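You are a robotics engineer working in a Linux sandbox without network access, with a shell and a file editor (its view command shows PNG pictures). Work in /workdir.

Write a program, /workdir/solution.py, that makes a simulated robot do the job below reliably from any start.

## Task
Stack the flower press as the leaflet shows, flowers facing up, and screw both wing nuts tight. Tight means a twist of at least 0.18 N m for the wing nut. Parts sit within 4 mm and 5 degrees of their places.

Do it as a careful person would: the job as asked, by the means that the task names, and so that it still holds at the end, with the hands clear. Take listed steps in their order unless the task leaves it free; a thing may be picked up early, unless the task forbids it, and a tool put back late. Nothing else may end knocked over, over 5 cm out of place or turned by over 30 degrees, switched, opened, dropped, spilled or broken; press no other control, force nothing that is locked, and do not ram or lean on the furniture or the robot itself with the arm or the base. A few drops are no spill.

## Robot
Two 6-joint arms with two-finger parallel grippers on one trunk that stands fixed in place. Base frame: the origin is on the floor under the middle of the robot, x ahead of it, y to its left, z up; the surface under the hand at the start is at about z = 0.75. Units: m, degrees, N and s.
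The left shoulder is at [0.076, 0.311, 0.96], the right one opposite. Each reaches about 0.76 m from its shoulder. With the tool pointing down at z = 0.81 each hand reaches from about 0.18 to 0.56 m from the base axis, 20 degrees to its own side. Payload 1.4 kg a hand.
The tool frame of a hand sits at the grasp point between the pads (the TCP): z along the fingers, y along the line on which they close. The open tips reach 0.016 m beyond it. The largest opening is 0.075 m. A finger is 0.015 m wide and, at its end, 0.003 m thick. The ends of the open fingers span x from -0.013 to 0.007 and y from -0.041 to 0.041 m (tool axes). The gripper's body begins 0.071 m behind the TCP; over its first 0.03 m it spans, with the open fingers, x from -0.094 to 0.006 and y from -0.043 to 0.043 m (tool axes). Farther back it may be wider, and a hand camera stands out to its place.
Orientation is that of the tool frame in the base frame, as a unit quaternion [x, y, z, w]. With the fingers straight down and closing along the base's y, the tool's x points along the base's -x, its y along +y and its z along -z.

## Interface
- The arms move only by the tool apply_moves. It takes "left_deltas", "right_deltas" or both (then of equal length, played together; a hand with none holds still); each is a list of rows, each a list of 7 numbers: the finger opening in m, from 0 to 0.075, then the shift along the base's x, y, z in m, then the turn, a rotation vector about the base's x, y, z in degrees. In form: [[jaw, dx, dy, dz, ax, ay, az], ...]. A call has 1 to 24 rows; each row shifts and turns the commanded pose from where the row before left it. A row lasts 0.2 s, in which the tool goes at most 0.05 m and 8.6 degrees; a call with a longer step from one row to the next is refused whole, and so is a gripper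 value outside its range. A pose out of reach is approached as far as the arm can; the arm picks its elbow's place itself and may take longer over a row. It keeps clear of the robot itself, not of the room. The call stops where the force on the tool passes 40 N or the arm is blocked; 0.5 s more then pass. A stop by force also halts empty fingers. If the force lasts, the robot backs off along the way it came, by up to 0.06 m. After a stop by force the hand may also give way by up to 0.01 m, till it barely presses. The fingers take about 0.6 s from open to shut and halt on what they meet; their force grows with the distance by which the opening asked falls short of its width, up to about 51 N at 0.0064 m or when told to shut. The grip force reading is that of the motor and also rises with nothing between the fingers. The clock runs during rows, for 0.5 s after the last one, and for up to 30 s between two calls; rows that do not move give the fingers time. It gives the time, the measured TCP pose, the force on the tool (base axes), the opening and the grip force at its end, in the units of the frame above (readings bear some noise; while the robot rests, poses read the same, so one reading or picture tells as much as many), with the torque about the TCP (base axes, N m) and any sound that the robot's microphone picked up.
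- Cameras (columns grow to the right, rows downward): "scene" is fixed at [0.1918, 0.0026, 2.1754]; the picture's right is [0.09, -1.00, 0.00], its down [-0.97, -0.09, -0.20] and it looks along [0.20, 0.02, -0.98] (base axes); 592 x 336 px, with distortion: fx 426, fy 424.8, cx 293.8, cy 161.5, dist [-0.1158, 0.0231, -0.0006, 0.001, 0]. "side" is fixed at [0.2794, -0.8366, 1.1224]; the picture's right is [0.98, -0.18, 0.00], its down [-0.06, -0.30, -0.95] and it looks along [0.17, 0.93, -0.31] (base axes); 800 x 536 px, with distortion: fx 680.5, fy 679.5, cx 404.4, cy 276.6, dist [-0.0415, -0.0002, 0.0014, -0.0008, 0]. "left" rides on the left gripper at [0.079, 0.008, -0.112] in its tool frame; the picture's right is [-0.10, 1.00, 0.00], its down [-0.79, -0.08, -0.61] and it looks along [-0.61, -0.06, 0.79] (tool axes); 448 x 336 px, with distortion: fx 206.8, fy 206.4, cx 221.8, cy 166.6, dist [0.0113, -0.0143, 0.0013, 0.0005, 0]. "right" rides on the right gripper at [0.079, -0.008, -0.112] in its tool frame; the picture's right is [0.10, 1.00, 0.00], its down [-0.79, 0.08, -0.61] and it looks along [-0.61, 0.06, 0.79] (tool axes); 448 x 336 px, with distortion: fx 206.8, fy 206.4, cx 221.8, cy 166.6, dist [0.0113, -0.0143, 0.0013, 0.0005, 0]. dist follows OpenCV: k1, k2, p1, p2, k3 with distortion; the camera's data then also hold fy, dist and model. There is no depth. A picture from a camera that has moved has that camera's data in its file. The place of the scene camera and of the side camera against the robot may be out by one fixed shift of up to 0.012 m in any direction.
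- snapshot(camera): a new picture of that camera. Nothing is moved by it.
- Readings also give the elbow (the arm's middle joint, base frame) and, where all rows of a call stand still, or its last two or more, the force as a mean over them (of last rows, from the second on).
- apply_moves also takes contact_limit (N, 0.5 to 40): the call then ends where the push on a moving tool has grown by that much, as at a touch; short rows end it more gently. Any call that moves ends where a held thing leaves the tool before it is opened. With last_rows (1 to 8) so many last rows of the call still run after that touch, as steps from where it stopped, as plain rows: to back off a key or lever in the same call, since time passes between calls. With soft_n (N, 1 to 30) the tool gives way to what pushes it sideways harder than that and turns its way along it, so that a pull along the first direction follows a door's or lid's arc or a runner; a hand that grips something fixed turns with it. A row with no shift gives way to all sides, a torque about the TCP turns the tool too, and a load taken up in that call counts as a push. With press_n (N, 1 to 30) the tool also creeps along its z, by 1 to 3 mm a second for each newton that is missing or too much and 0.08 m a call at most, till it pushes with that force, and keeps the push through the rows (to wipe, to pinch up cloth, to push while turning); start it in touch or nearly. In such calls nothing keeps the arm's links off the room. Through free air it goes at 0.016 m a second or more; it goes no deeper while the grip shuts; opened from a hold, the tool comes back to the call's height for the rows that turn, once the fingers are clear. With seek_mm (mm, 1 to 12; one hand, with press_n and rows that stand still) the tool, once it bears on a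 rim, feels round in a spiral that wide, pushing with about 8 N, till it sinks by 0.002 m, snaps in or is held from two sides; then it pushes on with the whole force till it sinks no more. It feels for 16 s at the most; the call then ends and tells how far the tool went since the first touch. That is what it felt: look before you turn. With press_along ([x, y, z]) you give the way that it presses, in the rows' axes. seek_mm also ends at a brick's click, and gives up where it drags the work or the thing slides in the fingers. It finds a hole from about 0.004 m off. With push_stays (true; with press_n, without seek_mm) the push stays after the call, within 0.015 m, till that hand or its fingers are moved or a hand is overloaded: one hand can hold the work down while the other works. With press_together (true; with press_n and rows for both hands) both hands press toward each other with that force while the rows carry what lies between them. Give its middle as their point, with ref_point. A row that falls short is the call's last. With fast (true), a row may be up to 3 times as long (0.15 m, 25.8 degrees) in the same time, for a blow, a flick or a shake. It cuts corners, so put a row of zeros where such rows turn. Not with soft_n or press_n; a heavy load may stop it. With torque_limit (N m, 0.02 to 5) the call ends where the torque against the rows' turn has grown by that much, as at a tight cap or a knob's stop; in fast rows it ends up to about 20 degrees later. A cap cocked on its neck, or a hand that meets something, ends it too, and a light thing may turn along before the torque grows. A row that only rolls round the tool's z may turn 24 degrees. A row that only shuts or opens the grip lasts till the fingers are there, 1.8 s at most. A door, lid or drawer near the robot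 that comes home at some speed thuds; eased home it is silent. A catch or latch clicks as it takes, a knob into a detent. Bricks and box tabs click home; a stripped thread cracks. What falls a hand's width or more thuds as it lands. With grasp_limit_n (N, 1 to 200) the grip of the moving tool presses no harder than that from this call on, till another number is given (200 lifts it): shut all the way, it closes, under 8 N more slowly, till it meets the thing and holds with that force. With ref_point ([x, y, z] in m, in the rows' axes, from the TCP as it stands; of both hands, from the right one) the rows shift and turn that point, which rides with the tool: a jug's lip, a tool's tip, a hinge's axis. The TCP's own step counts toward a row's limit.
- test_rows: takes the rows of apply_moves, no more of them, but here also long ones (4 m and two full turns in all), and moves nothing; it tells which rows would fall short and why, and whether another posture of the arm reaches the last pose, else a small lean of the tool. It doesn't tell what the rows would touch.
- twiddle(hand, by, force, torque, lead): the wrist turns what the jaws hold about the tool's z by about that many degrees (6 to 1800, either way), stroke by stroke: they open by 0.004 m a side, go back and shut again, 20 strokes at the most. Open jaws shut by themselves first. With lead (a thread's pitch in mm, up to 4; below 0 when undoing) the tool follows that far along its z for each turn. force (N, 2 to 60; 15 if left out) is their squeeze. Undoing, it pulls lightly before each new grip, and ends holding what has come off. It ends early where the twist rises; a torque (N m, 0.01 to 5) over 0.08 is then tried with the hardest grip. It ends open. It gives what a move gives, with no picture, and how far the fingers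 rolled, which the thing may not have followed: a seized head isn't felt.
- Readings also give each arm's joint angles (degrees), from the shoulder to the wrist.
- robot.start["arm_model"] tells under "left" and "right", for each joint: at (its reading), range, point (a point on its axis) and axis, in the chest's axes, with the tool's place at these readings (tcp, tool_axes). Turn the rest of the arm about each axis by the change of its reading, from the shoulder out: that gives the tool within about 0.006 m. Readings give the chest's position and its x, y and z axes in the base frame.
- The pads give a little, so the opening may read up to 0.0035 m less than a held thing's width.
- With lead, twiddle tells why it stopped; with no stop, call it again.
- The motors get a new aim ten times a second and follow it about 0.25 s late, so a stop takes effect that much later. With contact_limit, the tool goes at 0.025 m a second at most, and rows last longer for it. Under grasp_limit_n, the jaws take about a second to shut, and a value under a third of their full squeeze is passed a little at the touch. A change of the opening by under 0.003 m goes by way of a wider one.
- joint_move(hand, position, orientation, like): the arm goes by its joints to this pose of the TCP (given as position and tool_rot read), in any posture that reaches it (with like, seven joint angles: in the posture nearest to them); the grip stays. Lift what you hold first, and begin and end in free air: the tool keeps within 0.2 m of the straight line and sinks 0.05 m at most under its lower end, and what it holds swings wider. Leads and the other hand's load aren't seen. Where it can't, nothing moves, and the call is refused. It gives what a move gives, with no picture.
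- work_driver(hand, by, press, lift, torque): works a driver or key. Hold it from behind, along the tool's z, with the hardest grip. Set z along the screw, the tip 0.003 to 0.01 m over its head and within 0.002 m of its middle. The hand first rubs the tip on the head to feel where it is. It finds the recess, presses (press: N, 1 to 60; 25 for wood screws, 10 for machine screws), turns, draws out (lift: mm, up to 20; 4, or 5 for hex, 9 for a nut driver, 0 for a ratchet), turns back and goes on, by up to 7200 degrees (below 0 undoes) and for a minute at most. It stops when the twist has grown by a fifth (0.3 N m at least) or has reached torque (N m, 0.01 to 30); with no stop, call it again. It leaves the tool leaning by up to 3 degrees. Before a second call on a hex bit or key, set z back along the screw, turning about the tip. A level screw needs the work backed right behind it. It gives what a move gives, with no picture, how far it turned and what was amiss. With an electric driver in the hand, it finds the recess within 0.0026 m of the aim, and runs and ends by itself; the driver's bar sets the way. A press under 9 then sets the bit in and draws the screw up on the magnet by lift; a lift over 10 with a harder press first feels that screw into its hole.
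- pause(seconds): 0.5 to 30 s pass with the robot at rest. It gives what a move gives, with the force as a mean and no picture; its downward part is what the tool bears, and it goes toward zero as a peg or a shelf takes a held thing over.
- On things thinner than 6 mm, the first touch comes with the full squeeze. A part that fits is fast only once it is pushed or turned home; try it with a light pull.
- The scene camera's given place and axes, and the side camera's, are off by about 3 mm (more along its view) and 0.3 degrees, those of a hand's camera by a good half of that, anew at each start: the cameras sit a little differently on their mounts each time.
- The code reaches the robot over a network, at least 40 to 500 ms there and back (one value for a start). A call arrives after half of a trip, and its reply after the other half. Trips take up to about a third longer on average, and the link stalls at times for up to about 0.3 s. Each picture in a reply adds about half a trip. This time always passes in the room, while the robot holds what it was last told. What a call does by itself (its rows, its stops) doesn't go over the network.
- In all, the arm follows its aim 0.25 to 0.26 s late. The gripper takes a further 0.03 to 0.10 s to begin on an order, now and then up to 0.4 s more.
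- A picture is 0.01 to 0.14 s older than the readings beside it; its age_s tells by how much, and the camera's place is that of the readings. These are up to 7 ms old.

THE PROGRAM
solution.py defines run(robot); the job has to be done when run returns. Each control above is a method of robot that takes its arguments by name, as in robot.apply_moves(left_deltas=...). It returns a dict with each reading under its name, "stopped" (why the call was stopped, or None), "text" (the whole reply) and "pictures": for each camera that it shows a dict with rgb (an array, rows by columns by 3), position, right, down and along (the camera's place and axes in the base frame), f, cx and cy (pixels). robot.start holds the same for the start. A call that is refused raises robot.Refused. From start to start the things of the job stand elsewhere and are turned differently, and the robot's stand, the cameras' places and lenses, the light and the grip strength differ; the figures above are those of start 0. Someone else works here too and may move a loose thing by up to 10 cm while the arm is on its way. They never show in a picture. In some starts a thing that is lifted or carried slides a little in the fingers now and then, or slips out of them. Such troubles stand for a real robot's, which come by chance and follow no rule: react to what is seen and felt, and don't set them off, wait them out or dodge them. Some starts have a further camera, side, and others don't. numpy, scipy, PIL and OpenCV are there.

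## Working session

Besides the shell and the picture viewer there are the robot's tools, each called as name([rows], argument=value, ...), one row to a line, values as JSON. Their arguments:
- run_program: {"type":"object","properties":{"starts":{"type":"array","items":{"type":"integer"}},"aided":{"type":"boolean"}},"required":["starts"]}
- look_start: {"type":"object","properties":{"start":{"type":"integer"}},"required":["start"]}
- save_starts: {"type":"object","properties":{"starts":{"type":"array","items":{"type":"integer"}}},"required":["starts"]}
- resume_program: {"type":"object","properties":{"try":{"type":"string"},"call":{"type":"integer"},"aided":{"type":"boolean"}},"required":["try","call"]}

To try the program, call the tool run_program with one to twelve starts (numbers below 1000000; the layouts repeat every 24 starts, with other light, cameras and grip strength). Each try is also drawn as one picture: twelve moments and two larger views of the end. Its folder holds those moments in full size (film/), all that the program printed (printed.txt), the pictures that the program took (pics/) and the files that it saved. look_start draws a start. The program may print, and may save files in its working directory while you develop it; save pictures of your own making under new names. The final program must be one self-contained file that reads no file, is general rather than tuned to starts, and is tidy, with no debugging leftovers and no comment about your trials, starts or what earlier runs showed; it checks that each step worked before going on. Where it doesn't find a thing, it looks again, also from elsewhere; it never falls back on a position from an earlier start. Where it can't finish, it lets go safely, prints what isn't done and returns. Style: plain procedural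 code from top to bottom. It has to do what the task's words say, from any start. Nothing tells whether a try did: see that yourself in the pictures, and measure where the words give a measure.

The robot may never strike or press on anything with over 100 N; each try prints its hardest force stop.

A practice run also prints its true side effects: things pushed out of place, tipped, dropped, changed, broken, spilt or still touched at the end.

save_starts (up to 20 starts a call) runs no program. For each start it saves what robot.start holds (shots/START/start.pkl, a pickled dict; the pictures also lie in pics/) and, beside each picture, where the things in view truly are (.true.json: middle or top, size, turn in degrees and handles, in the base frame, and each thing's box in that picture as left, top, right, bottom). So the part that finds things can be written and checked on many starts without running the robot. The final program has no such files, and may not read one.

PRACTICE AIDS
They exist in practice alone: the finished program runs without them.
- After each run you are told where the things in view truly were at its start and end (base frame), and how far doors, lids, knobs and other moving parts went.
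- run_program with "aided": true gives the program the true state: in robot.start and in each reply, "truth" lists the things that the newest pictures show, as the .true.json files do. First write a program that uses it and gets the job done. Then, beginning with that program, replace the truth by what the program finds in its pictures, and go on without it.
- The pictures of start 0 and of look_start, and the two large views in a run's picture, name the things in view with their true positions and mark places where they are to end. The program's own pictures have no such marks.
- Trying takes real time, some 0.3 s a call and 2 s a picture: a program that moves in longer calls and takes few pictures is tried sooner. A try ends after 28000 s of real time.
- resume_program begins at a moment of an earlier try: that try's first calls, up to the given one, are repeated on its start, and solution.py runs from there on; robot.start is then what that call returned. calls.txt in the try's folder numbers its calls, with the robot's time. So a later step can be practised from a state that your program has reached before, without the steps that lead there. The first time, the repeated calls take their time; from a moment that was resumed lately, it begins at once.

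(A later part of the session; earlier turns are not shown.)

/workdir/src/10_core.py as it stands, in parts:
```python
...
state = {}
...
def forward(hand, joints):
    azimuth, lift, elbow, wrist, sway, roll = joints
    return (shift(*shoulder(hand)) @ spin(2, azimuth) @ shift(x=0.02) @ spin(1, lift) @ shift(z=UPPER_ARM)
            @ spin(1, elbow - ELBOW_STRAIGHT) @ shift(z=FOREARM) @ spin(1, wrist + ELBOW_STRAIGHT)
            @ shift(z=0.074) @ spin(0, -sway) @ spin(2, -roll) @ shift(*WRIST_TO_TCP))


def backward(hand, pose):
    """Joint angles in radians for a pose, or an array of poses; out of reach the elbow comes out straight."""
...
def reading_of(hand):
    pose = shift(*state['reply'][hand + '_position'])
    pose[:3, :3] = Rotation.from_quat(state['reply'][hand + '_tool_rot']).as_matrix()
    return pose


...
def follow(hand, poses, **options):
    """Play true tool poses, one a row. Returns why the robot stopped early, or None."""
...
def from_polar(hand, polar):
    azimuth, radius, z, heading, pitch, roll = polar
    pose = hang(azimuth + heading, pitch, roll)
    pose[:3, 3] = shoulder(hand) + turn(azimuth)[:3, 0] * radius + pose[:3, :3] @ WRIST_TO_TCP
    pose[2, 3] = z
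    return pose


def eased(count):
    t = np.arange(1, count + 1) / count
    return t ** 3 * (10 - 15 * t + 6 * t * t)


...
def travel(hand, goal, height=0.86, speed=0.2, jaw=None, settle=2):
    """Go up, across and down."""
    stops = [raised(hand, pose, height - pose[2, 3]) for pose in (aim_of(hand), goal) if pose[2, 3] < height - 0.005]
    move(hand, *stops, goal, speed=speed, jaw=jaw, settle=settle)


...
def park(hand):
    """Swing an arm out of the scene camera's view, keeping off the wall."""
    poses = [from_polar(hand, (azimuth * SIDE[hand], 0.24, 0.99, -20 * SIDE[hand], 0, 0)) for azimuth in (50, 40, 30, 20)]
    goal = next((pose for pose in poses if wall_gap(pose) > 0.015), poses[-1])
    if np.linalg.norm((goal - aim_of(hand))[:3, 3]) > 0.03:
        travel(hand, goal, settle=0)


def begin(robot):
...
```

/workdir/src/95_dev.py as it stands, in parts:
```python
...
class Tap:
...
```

```bash
cd /workdir && cat src/25_table.py src/30_calib.py src/40_handle.py
```

```text
def map_points(pixels):
    return np.asarray(pixels)[..., ::-1] * MAP_STEP + MAP_MIDDLE - np.array(MAP_SIZE) / 2


def map_grid():
    rows, columns = (round(size / MAP_STEP) + 1 for size in MAP_SIZE)
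    x, y = np.moveaxis(map_points(np.dstack(np.meshgrid(np.arange(columns), np.arange(rows)))), -1, 0)
    return np.dstack([x, y, np.full(x.shape, TABLE)])


def disc(diameter):
    return cv2.getStructuringElement(cv2.MORPH_ELLIPSE, (int(diameter / MAP_STEP) | 1,) * 2)


def shade_and_tint(image):
    shade = np.log(image + 8)
    return shade.mean(-1), shade - shade.mean(-1, keepdims=True)


def oddness(image, ground):
    """How unlike its background each pixel is."""
    (shade, tint), (ground_shade, ground_tint) = shade_and_tint(image), shade_and_tint(ground)
    return np.hypot(shade - ground_shade, 3 * np.linalg.norm(tint - ground_tint, axis=-1))


def table_colour(view):
    """The map of a view, where it shows anything, and where that is of the table's colour."""
    image, valid = table_map(view, TABLE + 0.005)
    image = cv2.GaussianBlur(image, (0, 0), 1)
    dark = light_and_dark(image, valid)[1]
    x, y, _ = np.moveaxis(map_grid(), -1, 0)
    tint = shade_and_tint(image)[1]
    usual = np.median(tint[dark & (np.abs(x - 0.52) < 0.16) & (np.abs(y) < 0.4)], axis=0)
    return image, valid, dark & (np.linalg.norm(tint - usual, axis=2) < 0.1)


def find_edges(view):
    """Note the table's near edge, and its left edge, where the wall stands."""
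    _, valid, like_table = table_colour(view)
    labels, _ = ndimage.label(cv2.morphologyEx(like_table.astype(np.uint8), cv2.MORPH_OPEN, disc(0.016)))
    wide = (labels > 0) & (np.bincount(labels.ravel())[labels] * MAP_STEP ** 2 > 0.02)
    x, y, _ = np.moveaxis(map_grid(), -1, 0)
    across, along = np.abs(x - 0.56) < 0.18, (np.abs(y) > 0.15) & (np.abs(y + 0.06) < 0.36)
    state['wall'] = max(state['wall'], y[0, (wide & across).sum(0) > 0.35 * (valid & across).sum(0) + 10][-1])
    state['near_edge'] = x[(wide & along).sum(1) > 0.2 * (valid & along).sum(1) + 5, 0][0]


def odd_map(view):
    """How unlike bare table each place on the map looks; 1 where it is hidden or off the table."""
    image, valid, like_table = table_colour(view)
    weight = cv2.GaussianBlur(like_table.astype(np.float32), (0, 0), 10) + 1e-6
    odd = oddness(image, cv2.GaussianBlur(image * like_table[..., None], (0, 0), 10) / weight[..., None])
    x, y, _ = np.moveaxis(map_grid(), -1, 0)
    odd[(weight < 0.05) | ~valid | (x < state['near_edge']) | (y > state['wall'] - 0.01)] = 1
    return np.minimum(odd, 1)


def lone_spots(odd):
    """The places of small things that stand alone, likeliest first."""
    smooth = cv2.GaussianBlur(odd, (0, 0), 1.5)
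    lone = smooth - 2 * ndimage.percentile_filter(smooth, 80, footprint=disc(0.042) > np.pad(disc(0.038), 1))
    peaks = np.argwhere((lone > 0.04) & (lone == cv2.dilate(lone, disc(0.04))) & (map_grid()[..., 0] < 0.82))
    return [map_points(peak[::-1]) for peak in sorted(peaks, key=lambda peak: -lone[tuple(peak)])]


def footprint(part, margin):
    return depth_inside(part, map_grid()) > -margin


def bare_table(*views):
    """Where one of the views shows bare table and no wing nut is known to stand."""
    bare = np.any([odd_map(view) < 0.3 for view in views], axis=0)
    bare = cv2.morphologyEx(bare.astype(np.uint8), cv2.MORPH_CLOSE, disc(0.007)) > 0
    for nut in state['nuts']:
        bare &= np.linalg.norm(map_grid() - nut[:3, 3], axis=2) > 0.024
    return bare


def free_places(kind, bare, least):
    """Poses for a part on the bare table, and the gap that each leaves to other things."""
    room = cv2.distanceTransform(bare.astype(np.uint8), cv2.DIST_L2, 3) * MAP_STEP
    middles = map_grid()[::3, ::4][room[::3, ::4] > SIZE[kind][1] / 2 + least]
    middles = middles[middles[:, 0] < 0.66] + [0, 0, SIZE[kind][2]]
    points = face_points({'kind': kind, 'at': np.eye(4)}, count=(15, 5))
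    places, gaps = [], []
    for yaw in range(0, 180, 6):
        gap = sample(room, map_pixels(middles[:, None] + apply(turn(yaw), points)), cv2.BORDER_CONSTANT).min(1)
        poses = np.tile(turn(yaw), ((gap > least).sum(), 1, 1))
        poses[:, :3, 3] = middles[gap > least]
        places.append(poses)
        gaps.append(gap[gap > least])
    return np.concatenate(places), np.concatenate(gaps)
# ---------------------------------------------------------------- calibration

def viewpoint(hand, point, heading, pitch, stand_off):
    """A tool pose from which the camera has a point in the free part of its picture, or as nearly as it reaches."""
    azimuth = azimuth_of(hand, shift(*point))
    tool = hang(azimuth + heading, pitch)
    tool[:3, 3] = point - apply(tool @ state['mount'][hand], np.array([0, -0.38, 0.92]) * stand_off)
    polar = to_polar(hand, tool)
    polar[2:4] = max(polar[2], TABLE + 0.08), np.clip(polar[3], -100, 100)
    return within_reach(hand, from_polar(hand, polar), 15)


def adjoint(pose):
    rotation = pose[:3, :3]
    return np.block([[rotation, np.cross(pose[:3, 3], rotation, axisb=0, axisc=0)], [np.zeros((3, 3)), rotation]])


def adjust(sightings, parts, guess):
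    """Fit the errors of both arms and the scene camera, and the parts' places, to all sightings."""
    count = len(ERROR_SPREAD)
    spreads = np.concatenate([ERROR_SPREAD, ERROR_SPREAD, spread(9, 0.35), [0.3]]
                             + [spread([20, 20, 0.2], [0.03, 0.03, 5])] * len(parts)
                             + [spread(0.6, 0.1)] * len(sightings))
    own = {'left': np.arange(count), 'right': np.arange(count) + count, 'scene': np.arange(7) + 2 * count}
    first_part = 2 * count + 7
    x = np.r_[guess, np.zeros(len(spreads) - len(guess))]

    def camera_pose(view, values):
        hand, errors = view['camera'], values[:-6]
        if hand not in SIDE:
            return view['given'] @ twist(errors[:6]) @ twist(values[-6:])
        return camera_on(hand, true_pose(hand, view['reading'], errors), errors) @ twist(values[-6:])

    for rounds in range(3):
        normal, pull = np.diag(spreads ** -2.0), -x / spreads ** 2
        for number, (view, fits) in enumerate(sightings):
            columns = np.r_[own[view['camera']], first_part + 6 * (len(parts) + number) + np.arange(6)]
            camera = camera_pose(view, x[columns])
            if rounds == 0:
                view['slopes'] = np.array([untwist(inverse(camera) @ camera_pose(view, x[columns] + step)) / 1e-5
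                                           for step in np.eye(len(columns)) * 1e-5]).T
            for index, fit in fits.items():
                part_columns = first_part + 6 * index + np.arange(6)
                relative = inverse(camera) @ parts[index]['at'] @ twist(x[part_columns])
                slopes, ones, misses = fit['equations'][:, :6], fit['equations'][:, 6], fit['equations'][:, 7]
                misses = misses - slopes @ untwist(inverse(fit['at']) @ view['at'] @ relative)
                misses -= ones * (x[columns[-7]] - view['bloom'])
                rows = np.zeros((len(misses), len(x)))
                rows[:, columns] = -slopes @ adjoint(inverse(relative)) @ view['slopes']
                rows[:, part_columns], rows[:, columns[-7]] = slopes, ones
                fresh = rounds == 0 and number == len(sightings) - 1
                weight = 1 if fresh else 1 / (1 + misses @ misses / (ones @ ones))
                normal += weight * rows.T @ rows
                pull += weight * rows.T @ misses
        x += np.linalg.solve(normal, pull)
    for hand in SIDE:
        state['errors'][hand] = x[own[hand]]
        state['shift'][hand] = arm_shift(hand, x[own[hand]])
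    state['scene_twist'] = x[own['scene'][:6]]
    return x, [{**part, 'at': part['at'] @ twist(x[first_part + 6 * i:][:6])} for i, part in enumerate(parts)]


def sight_parts(view, parts, covers):
    """Each part's own fit in a view whose place is unsure."""
    near = {i: part for i, part in enumerate(parts) if seen(view, project(view, face_points(part))).mean() > 0.2}
    best = {}
    for freedom in (spread(4, 1.2), spread(8, 3), spread(16, 2), spread(12, 4)):
        if len(best) >= 0.6 * len(near):
            break
        correction = search(view, near.values(), view['tool'], freedom)
        bare = without(view, *(apply(correction, body) for body in covers))
        fits = {i: refine(bare, {**part, 'at': correction @ part['at']}, spread(3, 1.2)) for i, part in near.items()}
        best = max(best, {i: fit for i, fit in fits.items() if sound(fit)}, key=len)
    return best


def calibrate(scene, parts):
    """The joints read some degrees off: learn by how much, from pictures of the parts that lie flat."""
    flat = [part for part in parts if part['kind'] != 'board' and not part['covered']]
    covers = [corners(part, 0.008) for part in parts if part['kind'] == 'board']
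    sightings = [(scene, dict(enumerate(flat)))]
    guess, placed = adjust(sightings, flat, [])
    base = next(part for part in flat if part['kind'] == 'base')['at'][:3, 3]
    for hand in SIDE:
        own = sorted((part['at'] for part in flat if part['kind'] != 'base' and part['at'][1, 3] * SIDE[hand] > 0),
                     key=lambda pose: radius_of(hand, pose))
        own = [pose[:3, 3] for pose in own] or [base]
        near, middle, far = own[0], np.mean(own, axis=0), own[-1]
        good = 0
        for point, heading, pitch, stand_off in [
                (middle, 0, 10, 0.33), (near, 85, 0, 0.28), (near, 70, 25, 0.2), (far, 0, 30, 0.24), (near, 0, 0, 0.2),
                (near, -75, 20, 0.2), (middle, -85, 0, 0.28), (base, -45, 10, 0.27), (base, 0, 28, 0.22),
                (base, 45, 10, 0.25)]:
            travel(hand, viewpoint(hand, point, heading * SIDE[hand], pitch, stand_off), settle=3)
            view = take_view(hand)
            fits = sight_parts(view, placed, covers)
            if fits:
                sightings.append((view, fits))
                guess, placed = adjust(sightings, flat, guess)
                good += 1
        park(hand)
        if good < 6:
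            raise Trouble(f'the {hand} camera sees too little of the parts')


# ---------------------------------------------------------------- handling flat parts

def survey():
    """With both arms out of the way, look over the whole table."""
    for hand in SIDE:
        park(hand)
    view = take_view('scene')
    return view, find_parts(view)


def stack_height():
    return sum(SIZE[kind][2] for kind in state['stack'])


def base_part():
    return {'kind': 'base', 'at': state['base']}


def stack_body():
    """The corners of a box round what is stacked on the base."""
    length, width, _ = SIZE[state['stack'][-1]]
    box = itertools.product((-length / 2, length / 2), (-width / 2, width / 2), (0, stack_height()))
    return apply(state['base'], np.array(list(box)) * [1.01, 1.04, 1])


def clear_of_press(poses, balls=HAND_BALLS):
    """Whether balls on the hand stay off the bolts and the stack, for an array of tool poses."""
    local = (inverse(state['base']) @ poses)[..., None, :3, :]
    centres = (local[..., :3] @ balls[:, :3, None])[..., 0] + local[..., 3]
    beyond = np.maximum(np.abs(centres) - [0.11, 0.03, BOLT_HEIGHT], 0)
    return (np.linalg.norm(beyond, axis=-1) > balls[:, 3]).all(-1)


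def grip_on(end, pitch, roll, along=-0.078):
    """A tool pose in a flat part's frame: the fingers beside it, near the end that is under the camera."""
    depth = 0.0072 + 0.00012 * abs(roll) - 0.004 * abs(np.sin(np.radians(pitch)))
    return turn(end) @ shift(along, 0, -depth) @ hang(0, pitch, roll) @ shift(z=-TIP)


def grip_choices(rolls=(0, 4, -4, 8, -8), pitches=(0, 10, -10, 20, 30)):
    """The grips on a flat part, and what speaks against each."""
    choices = list(itertools.product((0, 180), pitches, rolls))
    return (np.array([grip_on(*choice) for choice in choices]),
            np.array([0.12 * abs(pitch) + 0.8 * abs(roll) for _, pitch, roll in choices]))


def comfort(hand, poses, rise):
    """How well a hand reaches poses and the way above them: 0 at best, very low where it does not."""
    margin = np.minimum(ease(hand, poses), ease(hand, shift(z=rise) @ poses))
    return np.where(margin > 0, np.minimum(margin, 14) - 14, -1000)


def look_at(hand, part, freedom, hidden=()):
    """Fit a part in a new picture of a hand's camera; None if it is not there."""
    view = without(take_view(hand), *hidden)
    fit = refine(view, part, freedom)
    for widen in (1, 2):
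        if not sound(fit):
            correction = search(view, [part], part['at'], freedom * widen)
            fit = refine(view, {**part, 'at': correction @ part['at']}, freedom)
    return fit if sound(fit, 0.65) else None


def inspect(hand, part, grip):
    """From above the place of a grip, find just where a part lies."""
    for rise, back in ((0.07, 0.0), (0.12, 0.03)):
        hover = shift(z=rise) @ part['at'] @ grip @ shift(x=back)
        travel(hand, within_reach(hand, hover), jaw=OPEN)
        fit = look_at(hand, part, spread([5, 5, 6], [6, 4, 2]))
        if fit:
            return fit
    raise Trouble(f"the {part['kind']} is not where it was seen")


def close_on(hand, goal, opening, widths):
    """Come down on a thing with open fingers, shut them and check the width of what they hold."""
    move(hand, raised(hand, goal, 0.024), jaw=opening, speed=0.12, settle=1)
    trim(hand, raised(hand, goal, 0.019), 0.002)
    steer(hand, shift(z=0.001) @ goal)
    trim(hand, goal, 0.002)
    if tool_at(hand)[2, 3] > goal[2, 3] + 0.004:
        raise Trouble('the fingers landed on something')
    if not widths[0] < set_jaw(hand, 0.0) < widths[1]:
        raise Trouble('the fingers closed on the wrong width')


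def rise(hand, by, jaw=None):
    move(hand, raised(hand, aim_of(hand), by), speed=0.1, jaw=jaw, settle=1)


def held_fit(view):
    """Where the flat part in the fingers is; it may have slid."""
    held = state['held']
    part = {'kind': held['kind'], 'at': view['tool'] @ held['at']}
    if width_of(view['camera']) < 0.045:
        raise Trouble(f"the {held['kind']} slipped out of the fingers")
    fit = refine(view, part, spread([3, 1.5, 4], [1.5, 3, 0.8]), (4, 2.5, 2, 2))
    if not sound(fit):
        correction = search(view, [part], view['tool'], spread([10, 1, 3], [2, 6, 1]), any_colour=True)
        fit = refine(view, {**part, 'at': correction @ part['at']}, spread([3, 1.5, 4], [1.5, 3, 0.8]))
    if not sound(fit, 0.5):
        raise Trouble(f"the {held['kind']} is not seen in the fingers")
    held['at'] = inverse(view['tool']) @ fit['at']
    return fit


def pick_up(hand, part, grip):
    """Take a flat part. In the hand, its x points away from the camera."""
    end = turn(0 if grip[0, 0] < 0 else 180)
    close_on(hand, part['at'] @ grip, 0.07, (0.05, 0.061))
    state['held'] = {'kind': part['kind'], 'hand': hand, 'from': part['at'] @ end,
                     'at': inverse(tool_at(hand)) @ part['at'] @ end}
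    state['held']['at'][1, 3] = (inverse(grip) @ end)[1, 3]
    rise(hand, 0.05)
    held_fit(take_view(hand))


def let_go(hand, opening=0.07):
    set_jaw(hand, opening)
    state['held'] = None
    rise(hand, 0.06)


def put_down(hand, place):
    """Lay the held part at a place."""
    goal = place @ inverse(state['held']['at'])
    travel(hand, raised(hand, goal, 0.03), speed=0.15)
    trim(hand, raised(hand, goal, 0.02), 0.003)
    steer(hand, goal, speed=0.05)
    let_go(hand)


def drag(hand, part, way):
    """Pull a flat part along with the tips of the shut fingers, leaning as far as the reach needs."""
    start = shift(*part['at'][:3, 3])
    leans = itertools.product((25, 35, 42, 48, 54), (80, -80))
    poses = [start @ hang(azimuth_of(hand, start) + side, 0, -np.sign(side) * lean) @ shift(z=-TIP) for lean, side in leans]
    poses = np.array([[pose, shift(*way) @ pose] for pose in poses])
    scores = (comfort(hand, poses, 0.02) - 1000 * ~clear_of_press(poses)).min(1) - 0.1 * np.arange(len(poses))
    if scores.max() < -100:
        raise Trouble(f"the {part['kind']} is out of reach")
    touch = poses[scores.argmax(), 0]
    travel(hand, raised(hand, touch, 0.03), jaw=0.0)
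    trim(hand, raised(hand, touch, 0.012), 0.003)
    pressed = shift(z=-0.013) @ nudge(aim_of(hand), touch, tool_at(hand))
    move(hand, pressed, speed=0.05, settle=1)
    pressed[2, 3] = min(pressed[2, 3], touch[2, 3] - 0.010)
    follow(hand, [shift(*way * t) @ pressed for t in np.linspace(0, 1, int(np.linalg.norm(way) / 0.006) + 2)])
    for _ in range(2):
        left = (touch[:2, 3] + way - tool_at(hand)[:2, 3]) @ way / (way @ way)
        move(hand, shift(*way * max(left, 0)) @ aim_of(hand), speed=0.04, settle=1)
    move(hand, shift(z=0.05) @ tool_at(hand), speed=0.1)
```

```bash
cd /workdir && cat src/45_arrange.py src/50_stack.py src/95_dev.py probes/hooks.py probes/arr.py probes/stk.py tools/build.sh tools/dev.py tools/pics.py
```

```text
# ---------------------------------------------------------------- making room to work

def bolt_tip(base, side):
    return base @ shift(side * BOLT_X, 0, BOLT_HEIGHT)


def locate_base(hand):
    """Look at the base from above with a hand's camera."""
    hidden = [stack_body()] if state['stack'] else []
    for heading, stand_off in ((0, 0.22), (40, 0.26), (-40, 0.26)):
        travel(hand, viewpoint(hand, state['base'][:3, 3], heading, 15, stand_off), height=0.88)
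        fit = look_at(hand, base_part(), spread([8, 8, 1.5], [0.5, 0.5, 4]), hidden)
        if fit:
            state['base'] = level(fit['at'], TABLE + SIZE['base'][2])
            return
    raise Trouble('the base is not where it was seen')


def work_costs(bases):
    """What speaks against each place for the base: both hands lay plates on it, and either turns each nut."""
    grips, strains = grip_choices(rolls=(0,), pitches=(0, 10, 20, 30))
    cost = sum((2 * strains - comfort(hand, bases[:, None] @ grips, 0.06)).min(1) for hand in SIDE)
    for side in (1, -1):
        tips = bolt_tip(bases, side)[:, :2, 3]
        radius = np.min([np.linalg.norm(tips - (state['shift'][hand][:2, 3] + shoulder(hand)[:2]), axis=1)
                         for hand in SIDE], axis=0)
        cost += 250 * np.maximum(radius - 0.45, 0) + 1000 * np.maximum(radius - 0.52, 0) + 500 * np.maximum(0.3 - radius, 0)
    return cost


def plan_carry(goal):
    """The best way to carry the base by a bolt: its score, the hand, the grip and the pose to reach."""
    height = stack_height() + 0.004
    options = []
    for hand, side in itertools.product(SIDE, (1, -1)):
        heading = azimuth_of(hand, bolt_tip(state['base'], side)) - yaw_of(state['base'])
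        leans = list(itertools.product(range(-75, 76, 15), (0, 15, 28, 38, 45)))
        grips = np.array([shift(side * BOLT_X, 0, height + 0.0004 * max(pitch - 30, 0)) @ hang(heading + sway, pitch)
                          @ shift(z=-TIP) for sway, pitch in leans])
        first = comfort(hand, state['base'] @ grips, 0.03) - [0.1 * pitch + 0.01 * abs(sway) for sway, pitch in leans]
        for end in (goal, goal @ turn(180)):
            scores = first + comfort(hand, end @ grips, 0.05) - 0.06 * abs(wrap(yaw_of(end) - yaw_of(state['base'])))
            options.append((scores.max(), hand, grips[scores.argmax()], end))
    return max(options, key=lambda option: option[0])


def choose_work_place(bare):
    """The place for the base that suits the work best, and what speaks against it."""
    places, gaps = free_places('base', bare, 0.011)
    middle = (places[:, 0, 3] < 0.6) & (np.abs(places[:, 1, 3]) < 0.25)
    places, gaps = places[middle], gaps[middle]
    turned = np.abs(wrap(np.degrees(np.arctan2(places[:, 1, 0], places[:, 0, 0])) - yaw_of(state['base']), 180))
    costs = (work_costs(places) + 300 * np.maximum(0.03 - gaps, 0) + 0.03 * turned
             + 15 * np.linalg.norm(places[:, :2, 3] - state['base'][:2, 3], axis=1))
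    for index in np.argsort(costs)[:200:5]:
        if plan_carry(places[index])[0] > -100:
            return places[index], costs[index]
    raise Trouble('there is no place for the base that both hands reach')


def carry_base(goal):
    """Lift the base by one of its bolts, over whatever stands in the way, and set it down at a goal."""
    _, hand, grip, end = plan_carry(goal)
    travel(hand, raised(hand, state['base'] @ grip, 0.075), height=0.88, jaw=OPEN)
    fit = look_at(hand, base_part(), spread([6, 6, 1.5], [0.5, 0.5, 3]), [stack_body()] if state['stack'] else [])
    if not fit:
        raise Trouble('the base is not where it was seen')
    state['base'] = level(fit['at'], state['base'][2, 3])
    close_on(hand, state['base'] @ grip, 0.04, (0.0015, 0.009))
    grip = inverse(state['base']) @ tool_at(hand)
    state['held'] = {'kind': 'base', 'hand': hand}
    rise(hand, 0.06)
    move(hand, raised(hand, end @ grip, 0.06), speed=0.08, settle=2)
    for height in (0.025, 0.018, 0.0):
        steer(hand, shift(z=height) @ end @ grip, speed=0.04)
    trim(hand, end @ grip, 0.003)
    state['base'] = level(tool_at(hand) @ inverse(grip), state['base'][2, 3])
    move(hand, shift(z=-0.002) @ tool_at(hand), speed=0.05)
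    let_go(hand, 0.04)
    locate_base(hand)


def pull_closer(hand, part, others):
    """Drag a part across its length toward the arm, as far as it is needed and the way is free."""
    across = part['at'][:2, 1] * np.sign(part['at'][:2, 1] @ (shoulder(hand)[:2] - part['at'][:2, 3]))
    way = 0.0
    while way < 0.3:
        moved = {**part, 'at': shift(*across * (way + 0.005)) @ part['at']}
        if radius_of(hand, moved['at']) < 0.44 or any(overlap(moved, other, 0.022) > 0 for other in others):
            break
        way += 0.005
    if way > 0.01:
        drag(hand, part, across * way)
    return way > 0.01


def clear_board(board, bare):
    """Take the board off the blotters and lay it on the bare table."""
    hand = 'right' if board['at'][1, 3] < 0.1 else 'left'
    travel(hand, viewpoint(hand, board['at'][:3, 3], 0, 20, 0.22), jaw=OPEN)
    board = look_at(hand, board, spread([6, 6, 8], [8, 5, 2])) or board
    places, gaps = free_places('board', bare, 0.016)
    costs = 300 * np.maximum(0.035 - gaps, 0) + 20 * np.abs(places[:, 1, 3] + 0.45)
    order = np.argsort(costs)[:1500]
    places, costs = np.r_[places[order], places[order] @ turn(180)], np.tile(costs[order], 2)
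    grips, strains = grip_choices(rolls=(0, 5, -5, 10, -10))
    first = comfort(hand, board['at'] @ grips, 0.02) - strains + 100 * ((board['at'] @ grips)[:, 2, 3] - TABLE)
    first -= 1000 * ~clear_of_press(board['at'] @ grips)
    if first.max() < -100:
        drag(hand, board, 0.06 * (shoulder(hand)[:2] - board['at'][:2, 3]) / radius_of(hand, board['at']))
        return
    level_grips = np.array([grip_on(0, 0, 0), grip_on(180, 0, 0), grip_on(0, 20, 0), grip_on(180, 20, 0)])
    costs -= comfort(hand, places[:, None] @ level_grips, 0.03).mean(1) / 100
    scores = first + comfort(hand, places[:, None] @ grips, 0.03) - costs[:, None]
    place, grip = np.unravel_index(scores.argmax(), scores.shape)
    if scores.max() < -100:
        raise Trouble('there is no free place for the board')
    pick_up(hand, inspect(hand, board, grips[grip]), grips[grip])
    put_down(hand, places[place] @ turn(0 if grips[grip][0, 0] < 0 else 180))
# ---------------------------------------------------------------- stacking

def stack_bodies():
    return [stack_body()] if state['stack'] else []


def see_base(view, *hidden):
    """The base's pose in a close view, apart from what hides it."""
    view = without(view, *hidden, *stack_bodies(), margin=2)
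    freedom = spread([4, 4, 1.5], [0.4, 0.4, 1.5])
    fit = refine(view, base_part(), freedom)
    if not sound(fit):
        correction = search(view, [base_part()], state['base'], spread([10, 10, 1], [0.3, 0.3, 4]))
        fit = refine(view, {'kind': 'base', 'at': correction @ state['base']}, freedom)
    if not sound(fit, 0.6):
        raise Trouble('the base is not where it was seen')
    state['base'] = level(fit['at'], state['base'][2, 3])
    return fit['at']


def over_bolts(hand):
    """From one picture: the base's pose, the held part's, and how far each hole is from its bolt's tip."""
    view = take_view(hand)
    part = held_fit(view)
    base = see_base(view, corners(part, 0.001))
    holes = apply(inverse(base) @ part['at'], [(x, 0, -SIZE[part['kind']][2]) for x in (-BOLT_X, BOLT_X)])
    return base, part['at'], holes - [(x, 0, BOLT_HEIGHT) for x in (-BOLT_X, BOLT_X)]


def hole_pose(kind, offset, tilt=0.0, yaw=0.0):
    """A part's pose on the base with its near hole at an offset from the bolt's tip and its far end raised."""
    return (shift(-BOLT_X, 0, BOLT_HEIGHT) @ shift(*offset) @ turn(yaw) @ spin(1, -np.radians(tilt))
            @ shift(BOLT_X, 0, SIZE[kind][2]))


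def search_offsets(step):
    """No offset at first, then rings that widen."""
    rings = [(step * ring * np.cos(angle), step * ring * np.sin(angle))
             for ring in (1, 2) for angle in np.arange(4 * ring) * np.pi / 2 / ring]
    return np.array([(0, 0)] * 3 + rings)


def lay_on_bolts(hand):
    """Thread the held part on the near bolt, then on the far one, and let it down."""
    kind = state['held']['kind']

    def tool_for(base, *offset, **angles):
        return base @ hole_pose(kind, offset, **angles) @ inverse(state['held']['at'])

    base = state['base']
    travel(hand, tool_for(base, 0.02, 0, 0.035, tilt=3), height=0.85, speed=0.15)
    for height in (0.018, 0.01, 0.005):
        base, _, gaps = over_bolts(hand)
        steer(hand, tool_for(base, 0, 0, height, tilt=3))
    base, _, gaps = over_bolts(hand)
    above = aim_of(hand)
    above[2, 3] += 0.005 - gaps[0, 2]
    for attempt, offset in enumerate(search_offsets(0.0013)):
        above = nudge(above, tool_for(base, *offset, gaps[0, 2], tilt=3), tool_at(hand), 0.8)
        move(hand, *[shift(z=0.006) @ above] * (attempt > 0), above, shift(z=-0.014) @ above, speed=0.04, settle=1)
        base, _, gaps = over_bolts(hand)
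        if gaps[0, 2] < -0.004:
            break
    else:
        raise Trouble(f'the {kind} does not go on the near bolt')

    for sweep in (0, 1.2, 2, 2, 3, 4):
        steer(hand, tool_for(base, 0, 0, -0.008, tilt=-1), speed=0.04)
        if sweep:
            pivot, aim = bolt_tip(base, -1), aim_of(hand)
            follow(hand, [pivot @ turn(sweep * np.sin(t)) @ inverse(pivot) @ aim for t in np.linspace(0, 2 * np.pi, 17)])
        base, _, gaps = over_bolts(hand)
        if gaps[:, 2].max() < -0.004:
            break
    else:
        raise Trouble(f'the {kind} does not go on the far bolt')

    lowest = stack_height() - BOLT_HEIGHT + max(0.0095 - SIZE[kind][2], 0.001)
    for height in ((lowest + gaps[0, 2]) / 2, lowest):
        steer(hand, tool_for(base, 0, 0, height), speed=0.05)
        base, _, gaps = over_bolts(hand)
    if gaps[:, 2].max() > lowest + 0.009:
        raise Trouble(f'the {kind} sticks on the bolts')
    let_go(hand)
    check_top(hand, kind)


def check_top(hand, kind):
    """Make sure that a part lies flat and square on the stack, and count it in."""
    seat = shift(z=stack_height() + SIZE[kind][2])
    view = take_view(hand)
    fit = refine(view, {'kind': kind, 'at': state['base'] @ seat}, spread([3, 3, 3], [1, 2, 1.5]))
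    error = untwist(inverse(see_base(view, corners(fit, 0.002)) @ seat) @ fit['at'])
    if not sound(fit, 0.6) or np.abs(error[:3]).max() > 0.004 or np.abs(error[3:]).max() > np.radians(3):
        raise Trouble(f'the {kind} does not lie flat on the stack')
    state['stack'].append(kind)


def plan_transfer(hand, part):
    """The best grip for taking a part to the bolts: its score, the grip, and the base turned to match."""
    grips, strains = grip_choices()
    ends = np.array([turn(0 if grip[0, 0] < 0 else 180) for grip in grips])
    first = comfort(hand, part['at'] @ grips, 0.015) - strains - 1000 * ~clear_of_press(part['at'] @ grips)
    options = []
    for base in (state['base'], state['base'] @ turn(180)):
        scores = first + 1.5 * comfort(hand, base @ shift(z=stack_height() + 0.01) @ ends @ grips, 0.05)
        options.append((scores.max(), grips[scores.argmax()], base))
    return max(options, key=lambda option: option[0])


def stack_part(kind):
    """Find the nearest part of a kind, pull it into reach if need be, and put it on the bolts."""
    for _ in range(4):
        _, parts = survey()
        loose = [part for part in parts if part['kind'] != 'base' and overlap(part, base_part()) < 0.5]
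        choices = [(hand, part) for hand in SIDE for part in loose if part['kind'] == kind]
        if not choices:
            raise Trouble(f'no {kind} is to be seen')
        hand, part = min(choices, key=lambda choice: radius_of(choice[0], choice[1]['at']))
        score, grip, base = plan_transfer(hand, part)
        if score > -9 or radius_of(hand, part['at']) < 0.47 or not pull_closer(
                hand, part, [other for other in parts if other is not part]):
            break
    if score < -100:
        raise Trouble(f'the {kind} is out of reach')
    state['base'] = base
    pick_up(hand, inspect(hand, part, grip), grip)
    lay_on_bolts(hand)
# ---- development hooks
import pickle, sys, time
sys.path.insert(0,'/workdir/tools')
from dev import kind_of
LOG=[]; DEV={'calls':0}
def say(*a): print('[%d %.0fs]'%(DEV['calls'],state['reply']['t']),*a,flush=True)
def mm(x): return (np.asarray(x)*1000).round(1).tolist()
def tw(x): return mm(x[:3])+np.degrees(x[3:]).round(2).tolist()
class Tap:
    def __init__(s,robot): s.r=robot; s.start=robot.start; s.Refused=robot.Refused
    def snapshot(s,camera):
        o=s.r.snapshot(camera=camera); DEV['calls']+=1; DEV['truth']=o.get('truth')
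        LOG.append(dict(cam=camera,pic=o['pictures'][camera],truth=o.get('truth'),call=DEV['calls'],tag=sys._getframe(2).f_code.co_name,
                        r={k:v for k,v in state['reply'].items() if k not in('pictures','text','arm_model')},errors=dict(state['errors']),scene_twist=state['scene_twist'],extra=__import__('copy').deepcopy({k:state.get(k) for k in('base','held','stack','wall','near_edge','nuts')})))
        return o
    def __getattr__(s,n):
        def f(**k):
            o=getattr(s.r,n)(**k); DEV['calls']+=1
            for l in o['text'].split('\n'):
                if any(w in l for w in('ound','heard','thud','click','crack')): say('SOUND',l[:150])
            if o['stopped']: say('STOP',o['stopped'])
            return o
        return f
def save_log(): pickle.dump(dict(log=LOG,mount=state['mount']),open('log.pkl','wb'))
def checkpoint(name):
    move('left',aim_of('left'))
    pickle.dump(({k:v for k,v in state.items() if k not in('robot','reply')},DEV['calls']),open('ck_%s.pkl'%name,'wb')); say('checkpoint',name)
def restore(robot,path):
    s,DEV['calls']=pickle.load(open(path,'rb')); state.update(s,robot=Tap(robot),reply=robot.start)
def true_things(kind): return [t for t in DEV['truth'] or [] if kind_of(t)==kind]
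def vs_truth(part):
    T=true_things(part['kind'])
    if not T: return None
    t=min(T,key=lambda t:np.linalg.norm(part['at'][:2,3]-t['centre'][:2])); z=.765 if part['kind']=='base' else t['centre'][2]+t['size'][2]/2
    return mm(part['at'][:3,3]-[*t['centre'][:2],z])+[round(wrap(yaw_of(part['at'])-t['yaw'],180),1)]
def show_parts(parts): say([(p['kind'],int(p['covered'])) for p in parts])
_la=look_at
def look_at(hand,part,freedom,hidden=()):
    f=_la(hand,part,freedom,hidden); say('look',hand,part['kind'],f and ('%.2f'%f['fit'],tw(untwist(inverse(part['at'])@f['at'])))); return f
_ob=over_bolts
def over_bolts(hand):
    b,p,g=_ob(hand); say('gaps',mm(g),'lag',mm((tool_at(hand)-aim_of(hand))[:3,3])); return b,p,g
_pt=plan_transfer
def plan_transfer(hand,part):
    o=_pt(hand,part); say('plan',hand,part['kind'],'r %.3f score %.1f'%(radius_of(hand,part['at']),o[0]),to_polar(hand,part['at']@o[1])[3:].round()); return o
_dr=drag
def drag(hand,part,way): say('drag',part['kind'],mm(way)); _dr(hand,part,way)
def show_parts(parts): say([(p['kind'],int(p['covered'])) for p in parts])
_la=look_at
def look_at(hand,part,freedom,hidden=()):
    f=_la(hand,part,freedom,hidden); say('look',hand,part['kind'],f and ('%.2f'%f['fit'],tw(untwist(inverse(part['at'])@f['at'])),vs_truth(f))); return f
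_pc=plan_carry
def run(robot):
    begin(Tap(robot))
    try:
        scene,parts=survey(); find_edges(scene); scene,parts=survey(); show_parts(parts)
        calibrate(scene,parts)
        scene,parts=survey(); state['base']=level(next(p for p in parts if p['kind']=='base')['at'],.765)
        state['nuts']=[shift(*t['centre'][:2],TABLE) for t in true_things('nut')]
        checkpoint('cal')
        board=next(p for p in parts if p['kind']=='board')
        bare=bare_table(scene); t0=time.process_time()
        goal,cost=choose_work_place(bare|footprint(base_part(),.012)|footprint(board,.012)); say('goal',mm(goal[:2,3]),yaw_of(goal),cost,'cpu',time.process_time()-t0)
        clear_board(board,bare&~footprint({'kind':'base','at':goal},.02))
        scene,parts=survey(); show_parts(parts)
        goal,cost=choose_work_place(bare_table(scene)|footprint(base_part(),.012)); say('goal',mm(goal[:2,3]),yaw_of(goal),cost)
        carry_base(goal); say('base',mm(state['base'][:2,3]),yaw_of(state['base']))
        scene,parts=survey(); show_parts(parts); checkpoint('arr')
    finally: save_log()
def run(robot):
    restore(robot,CK)
    try:
        for kind in LEAFLET_ORDER[len(state['stack']):STOP]: stack_part(kind); checkpoint('s%d'%len(state['stack']))
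    finally: save_log()
#!/bin/bash
# build.sh probe [python line]: dev build with hooks; build.sh final: plain
cd /workdir
if [ "$1" = final ]; then cat src/[0-8]*.py > solution.py; else cat src/[0-8]*.py src/95_dev.py probes/hooks.py $1 > solution.py; echo "$2" >> solution.py; fi
python3 -m py_compile solution.py; wc -l solution.py
import sys,glob,time,pickle,json; sys.path.insert(0,'/workdir/tools')
import kin
def source(): return ''.join(open(f).read() for f in sorted(glob.glob('/workdir/src/[0-8]*.py')))
def kind_of(t):
    n=t['name']; return n.split()[0] if 'blotter' in n else 'rest' if n=='drying rest' else 'wrest' if n=='washer rest' else n.split()[-1]
class Fake:
    class Refused(Exception): pass
    def __init__(s,start): s.start=start
    def snapshot(s,camera): return s.start
def overlay(G,view,parts,scale=2,colour=(0,0,255),im=None):
    import cv2,numpy as np
    if im is None:
        im=view['image'][...,::-1].copy(); im[view['clear']<.5]*=.6; im=cv2.resize(im.astype(np.uint8),None,fx=scale,fy=scale,interpolation=cv2.INTER_CUBIC)
    for p in parts:
        for u in G['project'](view,G['apply'](p['at'],G['outline'](p['kind'])[0])):
            if abs(u).max()<3000: cv2.circle(im,tuple((((u+.5)*scale-.5)*16).astype(int)),16,colour,-1,cv2.LINE_AA,4)
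    return im
class Rep:
    """replay log entries"""
    def __init__(s,G,run):
        s.G=G; d=pickle.load(open(f'/workdir/runs/{run}/log.pkl','rb')); s.L=d['log']; s.start=kin.load(0); G['begin'](s); G['state']['mount']=d['mount']
    def view(s,i):
        G=s.G; st=G['state']; e=s.e=s.L[i]; st['reply']=e['r']; st['errors']=e['errors']; st['scene_twist']=e['scene_twist']; st.update(e.get('extra',{}))
        st['shift']={h:G['arm_shift'](h,st['errors'][h]) for h in st['errors']}
        return G['take_view'](e['cam'])
    def call(s,c): return s.view([i for i,e in enumerate(s.L) if e['call']==c][0])
    def snapshot(s,camera): return {'pictures':{camera:s.e['pic']}}
import sys,pickle,numpy as np,cv2
# pics.py run cols scale idx...
run,cols,sc=sys.argv[1],int(sys.argv[2]),float(sys.argv[3]); L=pickle.load(open(f'/workdir/runs/{run}/log.pkl','rb'))['log']
idx=[]
for a in sys.argv[4:]:
    if ':' in a: idx+=list(range(len(L)))[slice(*[int(x) if x else None for x in a.split(':')])]
    elif a[0]=='c': lo,hi=(a[1:].split('-')*2)[:2]; idx+=[i for i,e in enumerate(L) if int(lo)<=e['call']<=int(hi)]
    else: idx.append(int(a)%len(L))
ims=[]
for i in idx:
    im=cv2.resize(L[i]['pic']['rgb'][...,::-1],(int(448*sc),int(336*sc)),interpolation=cv2.INTER_CUBIC if sc>1 else cv2.INTER_AREA)
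    cv2.putText(im,'%d c%d %s %s'%(i,L[i]['call'],L[i]['cam'][0],L[i]['tag']),(3,im.shape[0]-5),0,.45,(0,255,255),1); ims.append(im)
while len(ims)%cols: ims.append(ims[0]*0)
cv2.imwrite('/workdir/view/a.png',np.vstack([np.hstack(ims[i:i+cols]) for i in range(0,len(ims),cols)]))
```

```bash
cd /workdir && ls runs runs/014_start2 && cat runs/014_start2/printed.txt | cut -c1-200 && sed -n 1,12p runs/014_start2/calls.txt | cut -c1-200
```

```text
runs:
003_start0
004_start10
005_start10
006_start10
007_start10
008_start10
009_start10
010_start10
010_start3
011_start0
011_start13
011_start25
012_start13
013_start0
013_start10
013_start13
013_start2
014_start2

runs/014_start2:
calls.txt
ck_s1.pkl
ck_s2.pkl
film
film.png
log.pkl
pics
printed.txt
solution.py
[94 254s] plan left spacer r 0.350 score -0.1 [66.  0.  0.]
[96 260s] look left spacer ('1.00', [-0.9, -0.3, 0.4, 0.12, -0.28, -0.02])
[106 286s] gaps [[15.5, 2.3, 38.1], [15.2, 3.4, 47.1]] lag [0.9, 1.9, 1.9]
[108 289s] gaps [[5.0, -2.9, 13.8], [4.8, -4.8, 21.2]] lag [-2.8, 0.4, -1.9]
[110 292s] gaps [[-0.8, 2.7, 11.0], [-1.1, 3.5, 21.4]] lag [-1.0, 1.2, -1.2]
[112 294s] gaps [[-1.8, 0.6, 5.7], [-2.1, 1.6, 17.0]] lag [-1.9, 1.5, -0.7]
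[114 298s] gaps [[1.0, 3.2, 2.4], [0.7, 2.6, 12.7]] lag [0.9, 2.0, 10.1]
[116 302s] gaps [[1.6, 2.0, 3.0], [1.3, 1.9, 13.0]] lag [1.3, 1.7, 9.8]
[118 306s] gaps [[2.4, 1.3, 2.8], [1.9, 1.9, 15.2]] lag [1.2, -0.1, 9.9]
[120 311s] gaps [[3.4, -1.1, 1.6], [3.4, -2.5, 6.5]] lag [-0.5, -0.4, 10.0]
[122 315s] gaps [[2.3, 0.7, 1.9], [2.2, -0.5, 7.6]] lag [-1.1, -0.3, 9.9]
[124 319s] gaps [[-0.7, 2.4, 2.3], [-1.0, 2.9, 11.2]] lag [0.2, -0.3, 10.0]
[126 324s] gaps [[-2.7, -2.4, 1.7], [-2.9, -2.1, 9.4]] lag [-1.7, 2.6, 9.9]
[128 328s] gaps [[2.0, 4.3, 2.2], [1.7, 5.1, 11.5]] lag [1.5, 1.3, 10.3]
[130 333s] gaps [[1.4, 2.3, 2.7], [1.1, 2.3, 11.9]] lag [0.4, 1.8, 10.1]
[132 337s] gaps [[2.4, 3.7, 2.5], [2.0, 3.5, 13.5]] lag [0.6, 0.7, 10.1]
[134 341s] gaps [[2.1, 3.3, 2.4], [1.8, 3.0, 12.5]] lag [0.9, -0.6, 10.1]
[136 346s] gaps [[-0.8, -1.2, -5.2], [-1.0, -1.3, 3.2]] lag [-1.1, -0.3, 3.2]
[138 349s] gaps [[-1.6, 0.6, -11.6], [-1.6, 0.5, -12.7]] lag [-2.0, 1.0, 0.3]
[140 351s] gaps [[0.3, 0.7, -21.3], [0.3, 0.7, -21.4]] lag [-1.9, 0.9, 1.8]
[142 354s] gaps [[1.3, 1.2, -33.1], [1.3, 0.6, -30.2]] lag [-1.4, 0.8, 2.7]
[146 361s] checkpoint s1
[149 369s] plan right pink r 0.446 score -1.4 [93. -0.  0.]
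[152 380s] look right pink ('1.00', [-1.4, 0.3, -1.0, 0.71, 0.32, 0.17])
[161 399s] gaps [[19.9, -2.1, 36.9], [19.7, -2.4, 46.6]] lag [0.9, -0.5, 2.3]
[163 402s] gaps [[4.3, 5.6, 11.1], [4.2, 4.9, 17.0]] lag [-2.6, 1.1, -3.6]
[165 404s] gaps [[1.1, -0.8, 10.8], [0.7, -1.9, 22.8]] lag [-2.4, 1.0, -3.3]
[167 407s] gaps [[1.4, -1.1, 8.9], [0.8, -2.3, 22.1]] lag [-2.2, 1.0, 0.9]
[169 410s] gaps [[1.1, -3.7, 3.5], [0.9, -3.6, 12.0]] lag [1.0, 1.4, 12.7]
[171 414s] gaps [[-0.7, -0.6, -7.8], [-0.8, 0.5, -3.2]] lag [0.8, -0.3, 2.8]
[173 417s] gaps [[-0.3, 0.1, -8.8], [-0.3, 0.6, -6.8]] lag [0.3, -1.5, 1.1]
[175 420s] gaps [[0.1, 1.0, -20.2], [-0.0, 0.9, -27.3]] lag [-0.2, -2.4, 2.0]
[177 422s] gaps [[0.5, 1.0, -28.5], [0.4, 0.8, -32.3]] lag [-1.0, -3.5, 3.2]
[181 429s] checkpoint s2
[184 437s] plan left spacer r 0.428 score -1.2 [75. 10.  0.]
[186 444s] look left spacer ('1.00', [-1.1, -0.3, 0.0, 0.17, -0.11, -0.07])
[197 472s] gaps [[18.3, -0.6, 36.8], [18.1, 1.3, 45.2]] lag [-0.4, 2.5, 0.4]
[199 474s] gaps [[4.1, -0.5, 18.6], [3.9, -2.6, 27.2]] lag [-1.1, 0.7, 0.8]
[201 477s] gaps [[1.8, 1.9, 10.9], [1.6, 0.8, 20.4]] lag [-0.2, 0.3, 2.4]
[203 480s] gaps [[0.5, 1.0, 5.5], [0.3, 0.1, 14.9]] lag [-0.2, 0.4, 2.8]
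[205 483s] gaps [[0.1, 1.7, -5.3], [-0.3, 1.5, 5.9]] lag [0.3, 0.0, 6.2]
[207 486s] gaps [[-0.2, 1.6, -4.7], [-0.5, 2.3, 5.2]] lag [0.3, -0.6, 9.5]
[210 494s] gaps [[-0.9, 1.0, -13.0], [-1.1, 2.0, -5.5]] lag [0.6, -0.1, 6.4]
[212 496s] gaps [[-2.0, 1.5, -13.5], [-2.1, 2.3, -6.7]] lag [1.5, 0.8, 12.3]
Traceback (most recent call last):
  File "solution.py", line 1303, in run
    for kind in LEAFLET_ORDER[len(state['stack']):STOP]: stack_part(kind); checkpoint('s%d'%len(state['stack']))
                                                         ~~~~~~~~~~^^^^^^
  File "solution.py", line 1252, in stack_part
    lay_on_bolts(hand)
    ~~~~~~~~~~~~^^^^^^
  File "solution.py", line 1205, in lay_on_bolts
    base, _, gaps = over_bolts(hand)
                    ~~~~~~~~~~^^^^^^
  File "solution.py", line 1294, in over_bolts
    b,p,g=_ob(hand); say('gaps',mm(g),'lag',mm((tool_at(hand)-aim_of(hand))[:3,3])); return b,p,g
          ~~~^^^^^^
  File "solution.py", line 1148, in over_bolts
    part = held_fit(view)
  File "solution.py", line 955, in held_fit
    raise Trouble(f"the {held['kind']} is not seen in the fingers")
<run_path>.Trouble: the spacer is not seen in the fingers
1 2.9 s apply_moves
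2 6.9 s apply_moves
3 7.1 s snapshot
4 9.0 s snapshot
5 14.5 s apply_moves
6 14.7 s snapshot
7 21.8 s apply_moves
8 22.8 s apply_moves
9 23.2 s snapshot
10 28.0 s apply_moves
11 28.2 s snapshot
12 35.2 s apply_moves
```

```bash
cd /workdir && python3 tools/pics.py 014_start2 3 1.2 3:12
```

```text
(no output)
```

View /workdir/view/a.png

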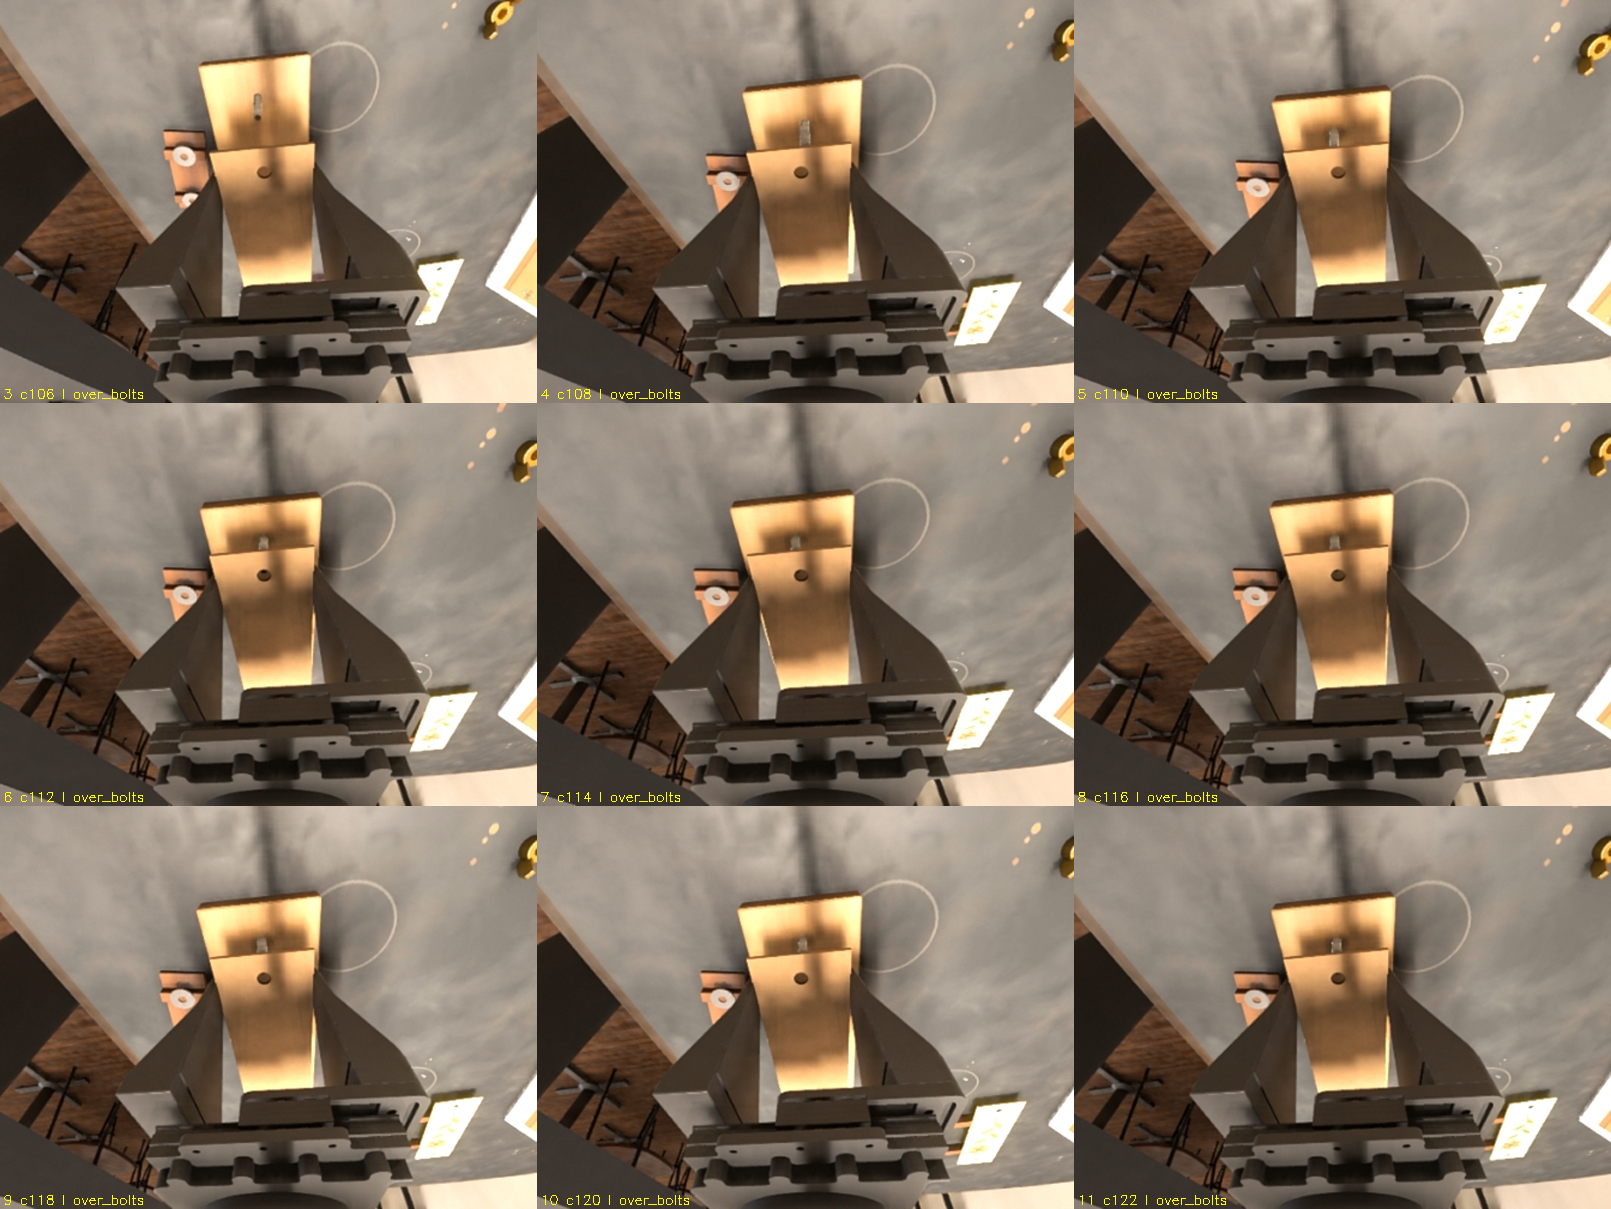

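```bash
cd /workdir && cat > probes/play.py <<'EOF'
def run(robot):
    begin(Tap(robot)); D=[]
    dice=np.random.default_rng(1)
    for hand,polar in (('left',(-20,0.40,0.87,60,0,0)),('right',(25,0.44,0.87,0,10,0)),('right',(10,0.30,0.87,80,0,0))):
        g=from_polar(hand,polar); travel(hand,g,height=0.9)
        q0=backward(hand,g); q=q0.copy()
        for i in range(36):
            amp=np.radians([.4,.8,.8,.8,.8,.6])*(1.6 if i%3==0 else .7)
            qn=q0+0.6*(q-q0)+amp*dice.standard_normal(6)
            n=(3,6)[i//18]
            follow(hand,[forward(hand,q+(qn-q)*t) for t in eased(n)]+[forward(hand,qn)]*1); q=qn
            D.append((hand,polar,np.degrees(backward(hand,state['command'][hand])),np.degrees(backward(hand,reading_of(hand))),state['reply'][hand+'_joint angles'],n))
        follow(hand,[forward(hand,q)]*10); D.append((hand,polar,np.degrees(backward(hand,state['command'][hand])),np.degrees(backward(hand,reading_of(hand))),state['reply'][hand+'_joint angles'],0))
        if hand=='left': park(hand)
    pickle.dump(D,open('play.pkl','wb'))
EOF
tools/build.sh probes/play.py ""
```

```text
1315 solution.py
```

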